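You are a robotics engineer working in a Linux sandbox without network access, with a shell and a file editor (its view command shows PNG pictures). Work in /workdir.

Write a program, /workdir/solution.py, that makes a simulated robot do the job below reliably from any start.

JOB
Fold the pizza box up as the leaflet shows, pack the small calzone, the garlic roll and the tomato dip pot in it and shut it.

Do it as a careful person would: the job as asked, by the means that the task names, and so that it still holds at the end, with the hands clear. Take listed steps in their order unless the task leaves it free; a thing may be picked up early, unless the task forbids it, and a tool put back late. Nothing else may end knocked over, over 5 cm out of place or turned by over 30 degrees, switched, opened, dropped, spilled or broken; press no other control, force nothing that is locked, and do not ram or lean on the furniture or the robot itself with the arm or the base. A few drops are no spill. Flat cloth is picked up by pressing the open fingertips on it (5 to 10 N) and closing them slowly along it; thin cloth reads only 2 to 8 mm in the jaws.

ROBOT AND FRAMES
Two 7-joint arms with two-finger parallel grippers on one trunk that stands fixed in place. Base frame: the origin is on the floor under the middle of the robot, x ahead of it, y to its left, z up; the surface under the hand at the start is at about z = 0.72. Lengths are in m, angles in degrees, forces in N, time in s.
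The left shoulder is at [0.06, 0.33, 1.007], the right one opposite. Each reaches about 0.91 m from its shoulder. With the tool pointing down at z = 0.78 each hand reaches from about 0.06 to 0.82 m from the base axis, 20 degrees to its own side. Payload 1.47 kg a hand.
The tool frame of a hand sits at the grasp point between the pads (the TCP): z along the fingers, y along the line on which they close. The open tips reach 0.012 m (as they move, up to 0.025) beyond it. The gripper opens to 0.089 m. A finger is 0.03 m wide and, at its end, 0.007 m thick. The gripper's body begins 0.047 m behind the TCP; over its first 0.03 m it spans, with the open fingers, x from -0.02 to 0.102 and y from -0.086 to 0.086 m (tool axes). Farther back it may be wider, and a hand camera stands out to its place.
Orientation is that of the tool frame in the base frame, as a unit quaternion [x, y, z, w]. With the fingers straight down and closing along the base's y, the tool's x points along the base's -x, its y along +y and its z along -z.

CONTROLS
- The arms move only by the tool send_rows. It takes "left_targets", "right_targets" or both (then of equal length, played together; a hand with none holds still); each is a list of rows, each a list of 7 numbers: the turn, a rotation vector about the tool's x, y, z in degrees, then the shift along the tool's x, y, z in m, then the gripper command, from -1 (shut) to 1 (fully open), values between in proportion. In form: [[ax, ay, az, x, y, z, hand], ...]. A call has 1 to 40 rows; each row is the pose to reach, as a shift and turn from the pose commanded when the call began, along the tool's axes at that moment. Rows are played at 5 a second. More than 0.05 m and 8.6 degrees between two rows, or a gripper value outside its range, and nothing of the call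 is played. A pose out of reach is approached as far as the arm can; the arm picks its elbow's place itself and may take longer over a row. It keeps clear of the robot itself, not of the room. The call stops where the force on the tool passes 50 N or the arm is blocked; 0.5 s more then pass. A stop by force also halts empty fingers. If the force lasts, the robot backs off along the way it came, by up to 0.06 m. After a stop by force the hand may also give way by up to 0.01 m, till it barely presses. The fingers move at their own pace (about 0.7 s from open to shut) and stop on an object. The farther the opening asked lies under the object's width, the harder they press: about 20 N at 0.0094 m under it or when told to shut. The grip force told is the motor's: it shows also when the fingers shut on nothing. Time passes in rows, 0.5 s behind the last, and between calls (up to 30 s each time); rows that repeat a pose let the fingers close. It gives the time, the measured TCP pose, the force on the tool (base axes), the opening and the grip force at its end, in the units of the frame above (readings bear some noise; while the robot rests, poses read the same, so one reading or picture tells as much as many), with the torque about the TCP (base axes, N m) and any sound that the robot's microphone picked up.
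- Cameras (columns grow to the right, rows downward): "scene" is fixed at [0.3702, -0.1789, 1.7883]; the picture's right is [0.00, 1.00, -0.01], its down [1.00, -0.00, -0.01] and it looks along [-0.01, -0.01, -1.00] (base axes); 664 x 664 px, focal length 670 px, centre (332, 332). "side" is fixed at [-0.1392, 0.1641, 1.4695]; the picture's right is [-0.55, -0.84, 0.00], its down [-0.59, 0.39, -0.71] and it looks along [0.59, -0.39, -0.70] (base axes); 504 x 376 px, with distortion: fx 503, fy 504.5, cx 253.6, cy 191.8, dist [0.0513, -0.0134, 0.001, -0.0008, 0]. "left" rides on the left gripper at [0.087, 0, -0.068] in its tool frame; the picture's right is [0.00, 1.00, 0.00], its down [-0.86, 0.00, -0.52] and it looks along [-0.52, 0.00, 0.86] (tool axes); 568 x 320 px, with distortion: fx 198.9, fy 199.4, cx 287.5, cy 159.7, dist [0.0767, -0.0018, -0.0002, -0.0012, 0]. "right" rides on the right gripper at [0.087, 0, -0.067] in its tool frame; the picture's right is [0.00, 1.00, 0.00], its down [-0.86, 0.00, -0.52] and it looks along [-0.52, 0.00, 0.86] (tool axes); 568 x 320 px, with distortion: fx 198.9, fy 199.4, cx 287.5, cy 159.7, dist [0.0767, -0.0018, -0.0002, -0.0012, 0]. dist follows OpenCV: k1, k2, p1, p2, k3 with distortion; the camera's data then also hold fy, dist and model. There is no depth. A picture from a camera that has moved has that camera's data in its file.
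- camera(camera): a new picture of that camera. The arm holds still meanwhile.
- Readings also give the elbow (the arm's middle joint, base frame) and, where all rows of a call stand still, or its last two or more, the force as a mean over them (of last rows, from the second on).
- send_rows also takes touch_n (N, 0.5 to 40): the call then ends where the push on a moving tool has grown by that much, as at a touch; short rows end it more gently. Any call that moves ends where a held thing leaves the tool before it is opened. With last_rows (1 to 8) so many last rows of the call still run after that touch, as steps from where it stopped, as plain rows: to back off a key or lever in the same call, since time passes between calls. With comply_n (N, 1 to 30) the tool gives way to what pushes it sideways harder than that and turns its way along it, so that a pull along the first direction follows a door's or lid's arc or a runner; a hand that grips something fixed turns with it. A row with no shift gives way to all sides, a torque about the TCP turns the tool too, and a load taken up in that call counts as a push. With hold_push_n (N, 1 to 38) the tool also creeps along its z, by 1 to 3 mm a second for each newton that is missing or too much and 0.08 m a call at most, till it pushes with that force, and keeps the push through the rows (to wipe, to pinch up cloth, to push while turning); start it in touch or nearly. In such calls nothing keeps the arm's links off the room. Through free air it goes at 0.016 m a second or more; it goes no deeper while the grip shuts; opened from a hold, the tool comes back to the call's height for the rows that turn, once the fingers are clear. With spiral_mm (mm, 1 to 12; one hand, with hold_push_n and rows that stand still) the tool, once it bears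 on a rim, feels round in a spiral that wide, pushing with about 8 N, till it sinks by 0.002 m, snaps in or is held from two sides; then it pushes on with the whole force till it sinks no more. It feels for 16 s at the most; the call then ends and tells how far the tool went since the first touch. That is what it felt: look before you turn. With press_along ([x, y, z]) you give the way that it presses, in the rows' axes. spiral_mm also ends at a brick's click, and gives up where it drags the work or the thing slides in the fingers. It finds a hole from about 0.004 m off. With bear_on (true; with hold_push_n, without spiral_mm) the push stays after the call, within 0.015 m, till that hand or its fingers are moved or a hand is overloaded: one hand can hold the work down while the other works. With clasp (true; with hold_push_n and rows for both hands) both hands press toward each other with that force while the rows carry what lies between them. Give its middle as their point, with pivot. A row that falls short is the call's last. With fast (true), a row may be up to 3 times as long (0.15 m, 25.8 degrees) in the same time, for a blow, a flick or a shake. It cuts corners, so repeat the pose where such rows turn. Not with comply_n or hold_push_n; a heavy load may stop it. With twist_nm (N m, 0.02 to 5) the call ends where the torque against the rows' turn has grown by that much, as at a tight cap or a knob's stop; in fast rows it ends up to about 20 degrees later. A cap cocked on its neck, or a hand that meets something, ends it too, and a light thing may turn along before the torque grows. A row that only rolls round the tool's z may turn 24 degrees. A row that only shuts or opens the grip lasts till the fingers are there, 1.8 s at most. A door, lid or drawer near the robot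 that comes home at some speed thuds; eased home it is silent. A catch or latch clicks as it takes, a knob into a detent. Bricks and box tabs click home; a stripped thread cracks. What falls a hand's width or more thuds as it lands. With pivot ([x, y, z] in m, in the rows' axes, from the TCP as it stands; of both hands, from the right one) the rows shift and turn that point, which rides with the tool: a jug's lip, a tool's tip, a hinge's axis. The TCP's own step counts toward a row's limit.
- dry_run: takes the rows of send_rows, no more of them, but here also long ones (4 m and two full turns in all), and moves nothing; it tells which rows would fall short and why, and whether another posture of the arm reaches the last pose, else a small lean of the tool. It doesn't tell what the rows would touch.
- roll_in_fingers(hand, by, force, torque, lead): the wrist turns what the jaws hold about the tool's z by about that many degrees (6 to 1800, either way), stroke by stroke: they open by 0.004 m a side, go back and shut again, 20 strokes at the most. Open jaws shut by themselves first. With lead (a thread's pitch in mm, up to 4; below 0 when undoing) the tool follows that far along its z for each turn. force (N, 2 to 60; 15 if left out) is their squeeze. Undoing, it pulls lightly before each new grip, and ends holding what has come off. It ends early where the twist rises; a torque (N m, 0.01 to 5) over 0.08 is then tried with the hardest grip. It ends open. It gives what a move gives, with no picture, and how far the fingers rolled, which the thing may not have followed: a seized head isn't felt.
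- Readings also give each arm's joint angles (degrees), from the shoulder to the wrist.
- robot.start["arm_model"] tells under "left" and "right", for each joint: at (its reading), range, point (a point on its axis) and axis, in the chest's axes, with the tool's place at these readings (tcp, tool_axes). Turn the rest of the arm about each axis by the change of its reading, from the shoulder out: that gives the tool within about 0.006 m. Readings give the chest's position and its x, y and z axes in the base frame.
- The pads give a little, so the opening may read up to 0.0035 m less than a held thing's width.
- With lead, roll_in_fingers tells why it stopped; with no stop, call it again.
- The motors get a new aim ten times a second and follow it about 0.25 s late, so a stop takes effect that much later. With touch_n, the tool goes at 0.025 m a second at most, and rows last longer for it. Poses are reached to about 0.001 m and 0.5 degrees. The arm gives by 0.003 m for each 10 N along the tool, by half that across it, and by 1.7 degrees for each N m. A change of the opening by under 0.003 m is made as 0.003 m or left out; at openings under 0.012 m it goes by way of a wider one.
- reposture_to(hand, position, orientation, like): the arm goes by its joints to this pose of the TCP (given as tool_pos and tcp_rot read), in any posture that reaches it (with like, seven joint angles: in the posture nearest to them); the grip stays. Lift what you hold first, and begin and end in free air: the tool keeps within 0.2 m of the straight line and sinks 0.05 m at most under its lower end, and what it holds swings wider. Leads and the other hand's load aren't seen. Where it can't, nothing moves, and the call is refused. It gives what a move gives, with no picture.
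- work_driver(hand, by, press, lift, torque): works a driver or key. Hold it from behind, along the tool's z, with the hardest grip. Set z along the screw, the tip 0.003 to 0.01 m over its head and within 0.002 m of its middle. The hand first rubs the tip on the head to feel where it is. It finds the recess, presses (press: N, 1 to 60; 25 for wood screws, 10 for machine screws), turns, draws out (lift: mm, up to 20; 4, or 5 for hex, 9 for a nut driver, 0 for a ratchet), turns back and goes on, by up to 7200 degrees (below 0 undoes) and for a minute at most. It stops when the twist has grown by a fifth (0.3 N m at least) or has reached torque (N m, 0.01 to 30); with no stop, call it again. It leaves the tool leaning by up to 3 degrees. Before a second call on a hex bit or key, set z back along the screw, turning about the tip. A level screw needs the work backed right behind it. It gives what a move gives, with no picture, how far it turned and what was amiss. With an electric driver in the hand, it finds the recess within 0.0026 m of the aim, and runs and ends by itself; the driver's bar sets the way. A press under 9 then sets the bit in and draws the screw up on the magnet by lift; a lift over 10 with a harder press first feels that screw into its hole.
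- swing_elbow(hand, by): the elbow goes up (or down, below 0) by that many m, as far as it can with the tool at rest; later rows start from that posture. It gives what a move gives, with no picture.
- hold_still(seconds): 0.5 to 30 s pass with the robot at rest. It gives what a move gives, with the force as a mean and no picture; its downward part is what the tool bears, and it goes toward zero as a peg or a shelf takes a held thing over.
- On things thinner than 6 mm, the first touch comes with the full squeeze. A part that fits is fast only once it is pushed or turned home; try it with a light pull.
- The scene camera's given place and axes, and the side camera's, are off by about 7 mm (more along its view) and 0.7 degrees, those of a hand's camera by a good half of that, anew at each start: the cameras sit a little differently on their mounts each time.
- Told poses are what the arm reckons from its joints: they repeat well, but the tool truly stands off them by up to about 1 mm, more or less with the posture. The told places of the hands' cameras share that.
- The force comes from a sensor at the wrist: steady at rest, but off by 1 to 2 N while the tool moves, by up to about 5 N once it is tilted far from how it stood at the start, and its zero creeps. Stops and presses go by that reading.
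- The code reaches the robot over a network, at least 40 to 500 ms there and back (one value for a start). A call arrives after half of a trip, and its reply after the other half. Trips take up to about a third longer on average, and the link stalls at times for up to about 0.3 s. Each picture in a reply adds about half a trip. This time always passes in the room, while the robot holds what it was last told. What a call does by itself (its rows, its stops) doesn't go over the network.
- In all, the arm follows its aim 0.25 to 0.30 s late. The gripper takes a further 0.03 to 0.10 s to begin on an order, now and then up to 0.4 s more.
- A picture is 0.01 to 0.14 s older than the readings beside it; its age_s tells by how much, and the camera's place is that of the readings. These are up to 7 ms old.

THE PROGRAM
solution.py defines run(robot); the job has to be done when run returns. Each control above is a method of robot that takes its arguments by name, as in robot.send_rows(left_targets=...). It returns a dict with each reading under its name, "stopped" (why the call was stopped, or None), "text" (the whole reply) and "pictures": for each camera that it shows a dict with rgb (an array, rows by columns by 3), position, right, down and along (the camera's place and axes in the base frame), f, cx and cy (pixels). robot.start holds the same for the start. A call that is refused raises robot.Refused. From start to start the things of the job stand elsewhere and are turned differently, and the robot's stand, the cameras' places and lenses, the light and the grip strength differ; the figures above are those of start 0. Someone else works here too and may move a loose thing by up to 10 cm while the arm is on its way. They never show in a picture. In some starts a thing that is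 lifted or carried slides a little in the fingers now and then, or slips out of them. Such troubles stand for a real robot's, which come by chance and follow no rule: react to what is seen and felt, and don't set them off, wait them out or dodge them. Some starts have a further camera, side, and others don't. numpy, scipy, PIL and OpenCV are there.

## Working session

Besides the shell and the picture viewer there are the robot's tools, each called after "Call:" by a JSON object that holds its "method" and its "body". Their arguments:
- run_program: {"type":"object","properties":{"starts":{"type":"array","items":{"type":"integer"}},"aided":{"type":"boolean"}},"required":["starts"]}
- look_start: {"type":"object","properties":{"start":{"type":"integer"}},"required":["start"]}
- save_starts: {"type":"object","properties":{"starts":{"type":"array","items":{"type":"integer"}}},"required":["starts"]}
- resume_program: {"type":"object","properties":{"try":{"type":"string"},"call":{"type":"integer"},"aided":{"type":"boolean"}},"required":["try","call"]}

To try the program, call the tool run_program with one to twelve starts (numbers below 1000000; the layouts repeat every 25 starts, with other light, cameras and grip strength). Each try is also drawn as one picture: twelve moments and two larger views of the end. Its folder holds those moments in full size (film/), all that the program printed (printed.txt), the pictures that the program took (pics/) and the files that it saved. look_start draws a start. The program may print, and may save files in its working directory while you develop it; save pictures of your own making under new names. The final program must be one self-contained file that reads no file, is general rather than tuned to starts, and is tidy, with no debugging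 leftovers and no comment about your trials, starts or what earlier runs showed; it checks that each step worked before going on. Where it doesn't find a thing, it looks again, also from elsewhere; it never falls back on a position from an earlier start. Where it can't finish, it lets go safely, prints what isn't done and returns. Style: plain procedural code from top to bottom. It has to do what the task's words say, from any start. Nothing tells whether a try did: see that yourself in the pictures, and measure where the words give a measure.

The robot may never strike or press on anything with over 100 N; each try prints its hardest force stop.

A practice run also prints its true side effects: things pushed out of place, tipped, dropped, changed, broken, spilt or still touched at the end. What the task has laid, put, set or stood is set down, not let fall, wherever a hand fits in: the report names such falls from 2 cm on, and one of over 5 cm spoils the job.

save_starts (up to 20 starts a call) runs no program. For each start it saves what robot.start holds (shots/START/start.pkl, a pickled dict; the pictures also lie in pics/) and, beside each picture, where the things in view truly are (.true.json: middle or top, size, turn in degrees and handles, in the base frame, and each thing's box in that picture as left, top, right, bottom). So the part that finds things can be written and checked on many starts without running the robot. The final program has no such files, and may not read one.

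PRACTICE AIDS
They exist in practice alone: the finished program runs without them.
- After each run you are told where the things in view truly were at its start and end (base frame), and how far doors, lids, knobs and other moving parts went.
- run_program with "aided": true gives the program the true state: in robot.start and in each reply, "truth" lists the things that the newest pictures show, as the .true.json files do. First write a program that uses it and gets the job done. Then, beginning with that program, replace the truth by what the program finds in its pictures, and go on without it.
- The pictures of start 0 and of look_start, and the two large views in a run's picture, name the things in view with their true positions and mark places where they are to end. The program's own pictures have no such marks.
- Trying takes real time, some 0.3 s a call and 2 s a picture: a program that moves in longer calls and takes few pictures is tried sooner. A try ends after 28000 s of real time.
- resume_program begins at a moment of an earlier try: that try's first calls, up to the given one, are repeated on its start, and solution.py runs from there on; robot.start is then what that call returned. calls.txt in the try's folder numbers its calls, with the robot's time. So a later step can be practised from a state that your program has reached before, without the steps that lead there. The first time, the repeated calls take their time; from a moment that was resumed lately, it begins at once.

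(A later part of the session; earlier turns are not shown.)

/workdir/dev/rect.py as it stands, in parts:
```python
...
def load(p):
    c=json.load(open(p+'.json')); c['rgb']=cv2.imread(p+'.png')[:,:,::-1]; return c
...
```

View /workdir/start0/pics/000_scene.png

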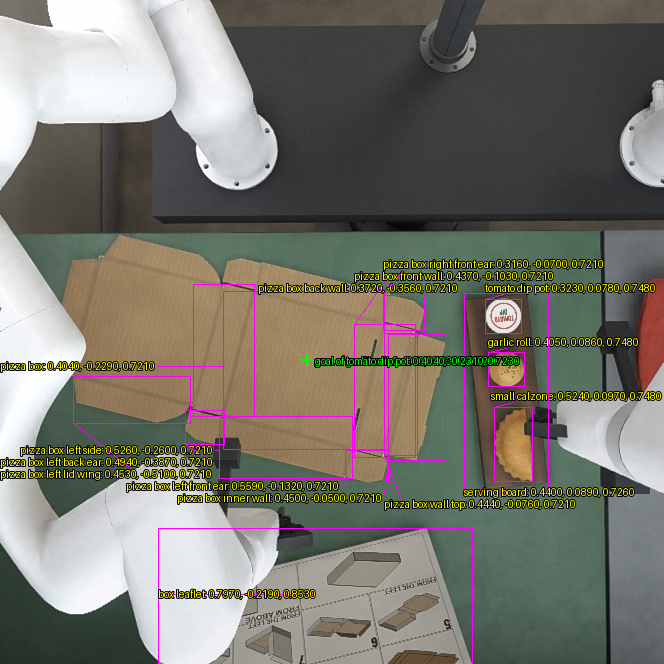

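```bash
cd /workdir/runs; ls 046_start0 045_start0 044_start0; for r in 044 045; do echo == $r; f=$(ls ${r}_start0/*.py 2>/dev/null | head -1); [ -n "$f" ] && awk '/^def on_lid|^def guide|^def run/{p=1} p' $f; done; echo; cat 044_start0/printed.txt | cut -c1-170 | tail -50
```

```text
044_start0:
calls.txt
film
film.png
pics
printed.txt
solution.py

045_start0:
calls.txt
film
film.png
pics
printed.txt
solution.py

046_start0:
calls.txt
film
film.png
pics
printed.txt
solution.py
== 044
def run(robot):
    begin(robot); true_box()
    rise('right',0.12)
    travel('right',(np.array([0.30,-0.45,0.95]),hand_turn(100),0.05))
    release('left'); true_box()
    hold_down('left',0.0,-0.215,brace=(0,-4),push=27)
    travel('right',(np.array([0.40,-0.50,0.95]),hand_turn(-90),0.05)); true_box()
    fold_flap('right',(0,-0.358),-90,-90,0.039,95)
    travel('right',(np.array([0.40,-0.50,0.95]),hand_turn(0),0.04))
    let_go('left'); true_box()
    hold_down('left',0.0,0.045); true_box()
    lift_lid(); chord()
    raise_back_wall(6); chord()
    move_one('right',[lid_push(-0.15,0.06,40),lid_push(-0.2,0.07,30),lid_push(-0.30,0.1,0)],step=0.01); rd('back','right'); chord()
    let_go('left')
    rot=hand_turn(-90,45,90)
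    travel('left',tip_pose([0,0.12,0.08],rot,0.0,x=HALF_FINGER),0.12); true_box()
    move_one('left',[tip_pose([0,0.12,0.038],rot,0.0,x=HALF_FINGER),tip_pose([0,0.109,0.038],rot,0.0,x=HALF_FINGER)],step=0.01); rd('stop','left')
    raise_back_wall(36)
    for a,r,lean in ((120,.025,40),(135,.03,35),(145,.035,30)):
        _,y,z=lid_place(a,r,0.0015)
        move_one('right',[lid_push(y,z,lean)]*2,step=0.005); rd(a,'right'); chord()
== 045
def on_lid(a,r,lean=20):
    _,y,z=lid_place(a,r,0.0015)
    return lid_push(y,z,lean)
def guide(y,z,lean):
    return tip_pose([0,y,z],hand_turn(90,lean,90),0.0,x=-HALF_FINGER)
def run(robot):
    begin(robot); true_box()
    move_one('left',[shifted('left',np.array([0,0.05,0.05]))],step=0.01)
    travel('left',guide(0.18,0.10,0),0.14); true_box()
    for a in (150,157,163):
        move_one('right',[on_lid(a,0.05)]*2,step=0.005); rd(a,'right'); chord()
    true_box()
    move_one('left',[guide(0.13,0.07,0)],step=0.02)
    for y,z,l in ((.115,.066,0),(.105,.06,3),(.097,.056,6),(.092,.055,10)):
        move_one('left',[guide(y,z,l)]*2,step=0.003); rd(y,'left'); chord()
    for a in (166,169,172,174):
        move_one('right',[on_lid(a,0.05)]*2,step=0.002); rd(a,'right'); rd('','left'); chord()
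    move_one('left',[guide(0.11,0.057,10),guide(0.16,0.08,10)],step=0.005); chord(); true_box()
    move_one('right',[on_lid(172,0.05),on_lid(172,0.15)],step=0.01); rd('slid','right')
    for a in (175,177,179,180,181):
        move_one('right',[on_lid(a,0.16)]*2,step=0.003); rd(a,'right'); chord()
    dwell(5); rd('dwell','right')
    move_one('right',[shifted('right',UP*0.08)],step=0.005); rd('off','right'); chord()
    dwell(20); chord(); true_box()

box [ 0.436 -0.109  0.366] innerwall=97 Lbackear=88 Llidwing=96 Lside=90 Rbackear=88 Rlidwing=94 Rside=90
box [ 0.43  -0.108 -0.368] 
  lack 4 [-1.6  0.6 -0.9]
held [   3. -232.   10.] F[-3.6  4.1 26.6] w0.0 walltop=82
box [ 0.431 -0.112 -0.189] 
card 0.0001 [  -0. -385.    4.] F[-1.1  2.1  3.8] w50.8 other F[-3.4  3.5 26.1] 
down [   0. -422.    1.] F[-0.1  0.1  1.8] w50.0 other F[-3.4  3.6 26.5] 
edge -0.0011 [  -0. -413.    1.] F[-1.3 -7.5  1.1] w50.5 other F[-3.5  3.9 26.4] 
swap [   1. -413.    3.] F[-0.2 -8.1 -1.4] w50.0 other F[-3.6  4.  26.4] lidflap=8
arc [   0. -397.   27.] F[-1.4 -6.8  3.3] w50.5 other F[-3.5  3.9 26.2] lidflap=53
over [   0. -370.   29.] F[ 0.5 -3.2  1.7] w50.5 other F[-3.6  3.9 26.4] lidflap=97
back [   0. -392.   26.] F[-0.5 -0.2  0.4] w50.0 other F[-3.6  3.9 26.4] lidflap=62
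box [ 0.43  -0.109 -0.189] lidflap=55
  lack 3 [-0.6  0.9 -2.2]
held [ 1. 32. 10.] F[-2.4  0.6 18.2] w0.0 frontwall=90
box [ 0.43  -0.109 -0.276] 
pinch [   1. -354.   22.] F[-0.5  1.5  6.1] w3.2 other F[-2.7  2.1 18.6] lidflap=101
55 [  -0. -245.  206.] F[ 2.1  0.7 -0.2] w3.2 other F[-2.5  0.6 18.2] lid=14
open [   0. -340.   83.] F[-0.2  0.7  0.2] w69.9 other F[-2.1  0.3 17.8] lid=-2 lidflap=60
arc [  -1. -247.  179.] F[-0.6 -1.   1.4] w50.5 other F[-2.3  0.7 17.7] lid=16
(-0.2135, 0.18, 0) [  -1. -228.  180.] F[ 0.  -0.8  0.2] w50.5 other F[-2.3  0.7 17.9] backwall=54 lid=14
(-0.18, 0.185, 20) [  -0. -194.  180.] F[-0.5 -0.7  0.1] w50.5 other F[-2.4  1.1 18.1] backwall=59
(-0.162, 0.15, 36) [  -0. -173.  141.] F[-0.4 -0.7  0.8] w50.5 other F[-2.4  1.  18.2] backwall=63 lid=12
(-0.14, 0.066, 40) [  -0. -151.   56.] F[-0.1 -0.8  0.3] w50.5 other F[-2.2  1.  18. ] lid=9
(-0.102, 0.067, 40) [  -0. -117.   57.] F[-0.5 -6.9  0.1] w50.5 other F[-2.2  0.9 18. ] backwall=91 Lbackear=90 lid=11 Rbackear=90
dwell [  -0. -116.   57.] F[-0.3 -6.6  0.3] w50.5 other F[-2.4  0.8 18.1] 
back [  -0. -314.  101.] F[-0.2  0.3  0.9] w50.0 other F[-2.4  0.6 18. ] Lbackear=89 lid=3
box [ 0.43  -0.102 -0.276] backwall=47
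stop [  0. 119.  27.] F[-2.1 -0.9  0.3] w0.0 
arc [   1. -255.  175.] F[-0.7 -0.2  1.1] w50.5 backwall=56
(-0.2135, 0.18, 0) [   0. -228.  180.] F[-0.6  0.5  0.4] w50.5 backwall=61 lid=5
(-0.18, 0.185, 20) [   0. -194.  180.] F[-0.2 -0.3  0.6] w50.0 backwall=65
(-0.162, 0.15, 36) [   0. -174.  141.] F[-0.4 -0.1  0.2] w50.5 backwall=66
(-0.14, 0.066, 40) [   0. -152.   56.] F[-0.5 -0.5  0.3] w50.0 backwall=64 Rbackear=89
(-0.102, 0.067, 40) [   0. -115.   58.] F[-0.6 -3.9  1.2] w50.5 backwall=90 Lbackear=90 lid=8 Rbackear=90
dwell [   0. -115.   58.] F[-0.5 -3.5  1.1] w50.5 
120 [   1. -110.   62.] F[-0.6 -7.3  1.5] w50.5 other F[-2.4  6.   1.1] frontwall=90 Lbackear=92 lid=13 Rbackear=92
     right Lbackear=94 Rbackear=94
135 [   1. -103.   63.] F[ -0.3 -10.    2. ] w50.8 other F[-2.1  9.5  1.9] Lbackear=108 lid=28 Rbackear=108
145 [  0. -93.  64.] F[ 0.4 -4.9  2.5] w50.5 other F[-2.3  5.4  1.3] lid=47
```

```bash
cd /workdir/runs; cut -c1-150 045_start0/printed.txt | head -60; echo ======; cut -c1-150 046_start0/printed.txt; tail -5 046_start0/calls.txt | cut -c1-200
```

```text
box [ 0.432 -0.098 -0.268] backwall=91 frontwall=90 innerwall=97 Lbackear=109 Llidwing=96 lid=47 lidflap=60 Rbackear=109 Rlidwing=94 walltop=82
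box [ 0.431 -0.092  0.   ] frontwall=90 Lbackear=93 lid=42 Rbackear=93
150 [  0. -77.  70.] F[-1.2 -1.1  1. ] w50.5 Lbackear=90 lid=32 Rbackear=90 Rside=90
     left Lside=90
157 [  0. -73.  68.] F[-0.1 -1.3  4.8] w50.5 lid=40
163 [  0. -71.  63.] F[-0.8 -1.   5.9] w50.8 lid=50
box [ 0.429 -0.062  2.761] 
0.115 [ -0. 130.  66.] F[0.1 0.7 0.1] w0.0 other F[-0.4 -0.7  5.6] 
0.105 [  0. 120.  59.] F[-0.1  2.4  1. ] w0.0 other F[-0.5 -0.3  5.4] lid=51 lidflap=65
0.097 [ -0. 113.  55.] F[0.2 2.6 1.4] w0.0 other F[-0.4 -0.8  4.8] backwall=90 lidflap=71
0.092 [  0. 107.  52.] F[-0.9  0.9  0.7] w0.0 other F[-0.3 -0.1  4.3] lidflap=65
166 [  3. -80.  63.] F[ -2.6 -16.4  13. ] w52.9 other F[ 0.1 10.3  4.2] Lbackear=93 lidflap=74 Rbackear=93
 [  2. 110.  55.] F[ 0.1 10.3  4.2] w0.0 other F[ -2.6 -16.4  13. ] 
169 [  3. -79.  62.] F[ -3.8 -16.9  17.6] w54.0 other F[ 0.4 10.8  3.8] Rbackear=94
 [  2. 110.  55.] F[ 0.4 10.8  3.8] w0.0 other F[ -3.8 -16.9  17.6] 
     scene Lbackear=94
172 [  3. -79.  62.] F[ -5.  -17.6  22.9] w55.1 other F[ 0.5 11.2  3.5] 
 [  2. 111.  55.] F[ 0.5 11.2  3.5] w0.0 other F[ -5.  -17.6  22.9] 
174 [  3. -78.  62.] F[ -6.  -18.4  26.5] w56.4 other F[ 0.8 11.6  3.3] Lbackear=95 Rbackear=95
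 [  2. 111.  55.] F[ 0.8 11.6  3.3] w0.0 other F[ -6.  -18.4  26.5] 
     side Lbackear=103 lid=69 lidflap=48 Rbackear=103
box [ 0.433 -0.039  3.446] 
   ! stopped in row 10 (right hand): the held thing left the tool; the commanded pose is now the measured one
slid [ 5. 17. 71.] F[ -0.8 -18.1  13.1] w54.0 other F[-0.5 19.   3.3] lid=62 lidflap=134
175 [ 6. 32. 67.] F[  1.9 -10.9  11.8] w59.1 other F[ 0.4 12.4  0.2] backwall=87 lid=66
     scene backwall=86 lid=68
     left Lbackear=89 Rbackear=89
     right backwall=84 lid=69 lidflap=133
177 [ 2. 37. 60.] F[-1.4 -5.8  9.2] w63.7 other F[0.3 8.9 0.3] 
179 [ 2. 38. 56.] F[-0.3 -3.3  8.3] w70.5 other F[-0.2  7.8  0.8] 
180 [ 2. 38. 54.] F[-0.2 -2.7  8.4] w72.4 other F[-0.2  7.1  0.6] 
181 [ 2. 38. 53.] F[-0.2 -2.2  9.1] w75.6 other F[-0.3  6.4 -0.1] 
dwell [ 2. 37. 52.] F[-0.4 -2.7  8.6] w77.2 other F[-0.6  5.7  0. ] 
   ! stopped in row 5 (right hand): the held thing left the tool; the commanded pose is now the measured one
off [ -0.  40. 121.] F[-0.9  0.1  0.8] w50.5 backwall=82 lid=61 lidflap=84
box [0.431 0.036 3.461] 
======
box [ 0.432 -0.098 -0.178] backwall=91 frontwall=90 innerwall=97 Llidwing=96 lid=47 lidflap=60 Rbackear=109 Rlidwing=94 Rside=90 walltop=82
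     side backwall=65 frontwall=90 Lbackear=89 lid=24 Rbackear=89
box [ 0.431 -0.087 -0.268] backwall=58 lid=23
stop [ -1. 120.  28.] F[-2.2 -0.5  0. ] w0.0 
box [ 0.424 -0.087 -2.151] backwall=83 lid=33
right joints [75.8, -22.7, -64.1, 145.5, 2.3, 39.9, 11.3] elbow [0.083, -0.4309, 1.286]
(50, -0.125) [  0. -88. 122.] F[-0.5 -0.1  1. ] w79.9 backwall=90 lid=35
     side Lside=90
(42, -0.118) [  1. -81. 102.] F[-0.3 -0.   2.3] w80.5 Lbackear=90 lid=44 Rbackear=90
(34, -0.114) [  1. -77.  85.] F[-0.5 -0.   2.1] w80.5 lid=54
(26, -0.113) [  0. -76.  72.] F[-0.5  0.2  2.2] w80.5 lid=62
(20, -0.113) [  0. -76.  62.] F[-0.3  0.5  2.1] w80.5 lid=68
(15, -0.113) [  1. -75.  55.] F[-0.   0.5  1.8] w80.5 lid=74
(15, -0.11) [  0. -72.  55.] F[-1.1 -0.1  1.6] w80.5 
(15, -0.107) [  1. -70.  55.] F[-0.3 -0.4  1.5] w80.5 lid=74
box [ 0.424 -0.086 -2.068] 
guide [ -1. 165.  51.] F[-0.4  0.6  0.2] w0.0 
0.125 [ -0. 140.  50.] F[-0.4  0.1  0.2] w0.0 
0.115 [ -1. 130.  51.] F[-0.9  0.7  0.1] w0.0 
0.105 [ -0. 120.  50.] F[-0.2  2.8 -0.1] w0.0 other F[-1.9 -1.9  5.9] backwall=89 lidflap=74
0.098 [ -0. 113.  50.] F[-1.3  3.7  0. ] w0.0 other F[-2.3 -2.4  7.1] lidflap=84
0.093 [ -0. 110.  51.] F[-1.5  5.1  0.5] w0.0 other F[-1.8 -2.8  7.1] lidflap=90
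0.09 [ -0. 107.  51.] F[-1.4  5.7  1.3] w0.0 other F[-1.7 -3.1  6.9] frontwall=90 lidflap=94
12 [  2. -70.  55.] F[-2.2 -2.9  9.2] w83.2 other F[-0.9  4.8  1. ] backwall=90 lidflap=100
 [  0. 106.  51.] F[-0.9  4.8  1. ] w0.0 other F[-2.2 -2.9  9.2] 
10 [  2. -70.  52.] F[-2.2 -2.7  8.9] w82.9 other F[-0.8  4.8  0.8] lid=76 lidflap=103
 [  1. 106.  51.] F[-0.8  4.8  0.8] w0.0 other F[-2.2 -2.7  8.9] 
8 [  2. -70.  49.] F[-0.8 -2.6  8.1] w82.9 other F[-0.9  4.8  1.1] lid=78 lidflap=105
 [  1. 106.  51.] F[-0.9  4.8  1.1] w0.0 other F[-0.8 -2.6  8.1] 
6 [  2. -70.  47.] F[-0.5 -2.3  8.6] w82.9 other F[0.3 3.4 0.9] frontwall=90 lid=80 lidflap=106
 [  0. 106.  51.] F[0.3 3.4 0.9] w0.0 other F[-0.5 -2.3  8.6] 
   ! stopped in row 5 (right hand): the held thing left the tool; the commanded pose is now the measured one
     side backwall=89 lid=84 lidflap=93
box [ 0.424 -0.084 -1.929] 
4 [  1. -70.  43.] F[-1.  -1.2  3.8] w81.3 lid=85
2 [  0. -70.  40.] F[-0.3 -0.7  1.9] w80.5 lid=89 lidflap=90
     side backwall=88
0 [  1. -70.  37.] F[-0.4 -0.6  2.3] w80.5 lid=91 lidflap=88
-1 [  1. -70.  35.] F[-1.  -0.4  2.5] w80.5 lid=92 lidflap=87
     right Lfrontear=90
dwell [  1. -70.  35.] F[-0.9  0.1  2.2] w80.5 
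off [  1. -90. 135.] F[-0.9 -0.   0.8] w79.9 
box [ 0.425 -0.082 -1.821] 
500 711.8 s camera
501 711.9 s camera
502 712.0 s camera
503 712.1 s camera
504 712.2 s camera
```

View /workdir/runs/046_start0/film.png

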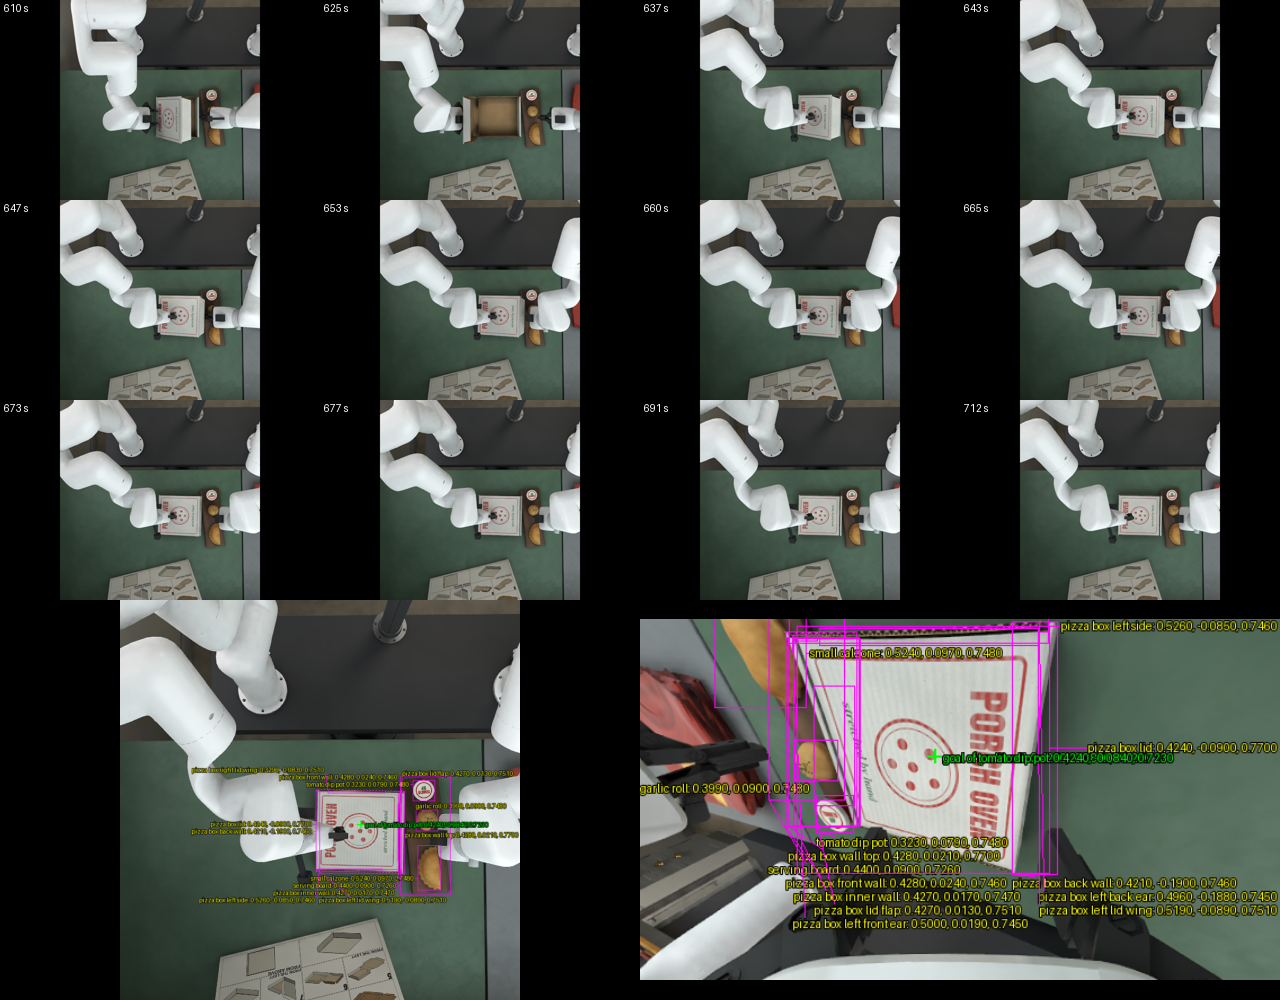

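```bash
cd /workdir; ls runs/047_start1/pics | head -20; head -12 runs/047_start1/calls.txt; cat runs/047_start1/pics/*left.json | head -c 700; df -h /workdir | tail -1; du -sh runs; python3 - <<'E'
import json,glob
for s in range(25):
    T={}
    for f in glob.glob(f'shots/{s}/**/*.true.json',recursive=True):
        d=json.load(open(f))
        for t in (d if isinstance(d,list) else d.get('things',d.get('truth'))): T[t['name']]=t
    def c(n): 
        t=T.get(n); return '-' if not t else f"{t['centre'][0]:.2f},{t['centre'][1]:.2f},{(t.get('yaw',0)+180)%360-180:.0f}"
    print(s,'box',c('pizza box'),'board',c('serving board'),'leaf',c('box leaflet'),'calz',c('small calzone'))
E
```

```text
000_left.json
000_left.png
000_right.json
000_right.png
000_scene.json
000_scene.png
000_side.json
000_side.png
003_left.json
003_left.png
005_right.json
005_right.png
008_right.json
008_right.png
010_right.json
010_right.png
011_scene.json
011_scene.png
012_side.json
012_side.png
1 5.5 s reposture_to
2 5.6 s camera
3 9.4 s reposture_to
4 9.6 s camera
5 12.9 s send_rows
6 13.1 s camera
7 16.5 s send_rows
8 16.7 s camera
9 16.9 s camera
10 17.2 s camera
11 20.6 s send_rows
12 20.8 s camera
{"position": [0.3575, 0.2339, 1.0455], "right": [-0.0004, 1.0, -0.0007], "down": [0.8567, 0.0007, 0.5159], "along": [0.5159, -0.0003, -0.8567], "f": 198.9, "cx": 287.5, "cy": 159.7, "fy": 199.4, "dist": [0.0767, -0.0018, -0.0002, -0.0012, 0], "model": "radial", "age_s": 0.027}{"position": [0.3597, 0.3864, 1.1169], "right": [1.0, 0.0035, 0.0019], "down": [0.002, -0.8551, 0.5185], "along": [0.0035, -0.5185, -0.8551], "f": 198.9, "cx": 287.5, "cy": 159.7, "fy": 199.4, "dist": [0.0767, -0.0018, -0.0002, -0.0012, 0], "model": "radial", "age_s": 0.047}{"position": [0.5855, 0.0284, 1.1158], "right": [-0.0029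, -1.0, -0.002], "down": [-0.8553, 0.0015, 0.5181], "along": [-0.5181, 0.0033, -0.8553], "f"/dev/vda        252G  2.0G   80G   3% /
488M	runs
0 box 0.40,-0.23,166 board 0.44,0.09,-84 leaf 0.80,-0.22,-76 calz 0.52,0.10,-84
1 box 0.38,-0.16,-145 board 0.45,0.17,90 leaf - calz 0.37,0.17,90
2 box 0.33,-0.14,176 board 0.42,0.18,-73 leaf - calz 0.50,0.21,-73
3 box 0.47,-0.20,173 board 0.49,0.14,-108 leaf - calz 0.57,0.12,-108
4 box 0.47,-0.19,177 board 0.40,0.16,106 leaf - calz 0.32,0.14,106
5 box 0.38,-0.14,-162 board 0.35,0.22,-107 leaf 0.70,-0.10,-83 calz 0.43,0.20,-107
6 box 0.34,-0.14,-177 board 0.42,0.23,-86 leaf - calz 0.51,0.23,-86
7 box 0.40,-0.21,163 board 0.40,0.13,106 leaf - calz 0.32,0.11,106
8 box 0.42,-0.24,176 board 0.51,0.16,110 leaf - calz 0.43,0.13,110
9 box 0.33,-0.12,-178 board 0.38,0.21,-77 leaf 0.73,-0.17,-106 calz 0.46,0.23,-77
10 box 0.46,-0.19,152 board 0.45,0.17,107 leaf - calz 0.36,0.14,107
11 box 0.41,-0.07,-169 board 0.47,0.27,78 leaf - calz 0.39,0.29,78
12 box 0.56,-0.19,161 board 0.62,0.11,-82 leaf - calz 0.70,0.12,-82
13 box 0.51,-0.18,-169 board 0.51,0.13,62 leaf 0.84,-0.31,-71 calz 0.43,0.17,62
14 box 0.35,-0.17,171 board 0.41,0.19,-77 leaf 0.79,-0.25,-88 calz 0.49,0.21,-77
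15 box 0.40,-0.02,-152 board 0.56,0.25,95 leaf - calz 0.47,0.25,95
16 box 0.37,-0.08,-175 board 0.48,0.18,76 leaf - calz 0.39,0.20,76
17 box 0.38,-0.15,-171 board 0.46,0.15,-108 leaf 0.74,-0.18,-97 calz 0.54,0.13,-108
18 box 0.41,-0.22,-175 board 0.49,0.17,51 leaf - calz 0.42,0.22,51
19 box 0.43,-0.20,173 board 0.45,0.16,-87 leaf - calz 0.54,0.17,-87
20 box 0.48,0.02,165 board 0.49,0.31,80 leaf - calz 0.40,0.33,80
21 box 0.38,-0.10,-176 board 0.47,0.16,-98 leaf - calz 0.56,0.15,-98
22 box 0.51,-0.11,-166 board 0.55,0.23,-72 leaf - calz 0.63,0.26,-72
23 box 0.42,-0.18,168 board 0.56,0.15,72 leaf - calz 0.48,0.17,72
24 box 0.47,-0.15,160 board 0.55,0.12,-105 leaf - calz 0.63,0.10,-105
```

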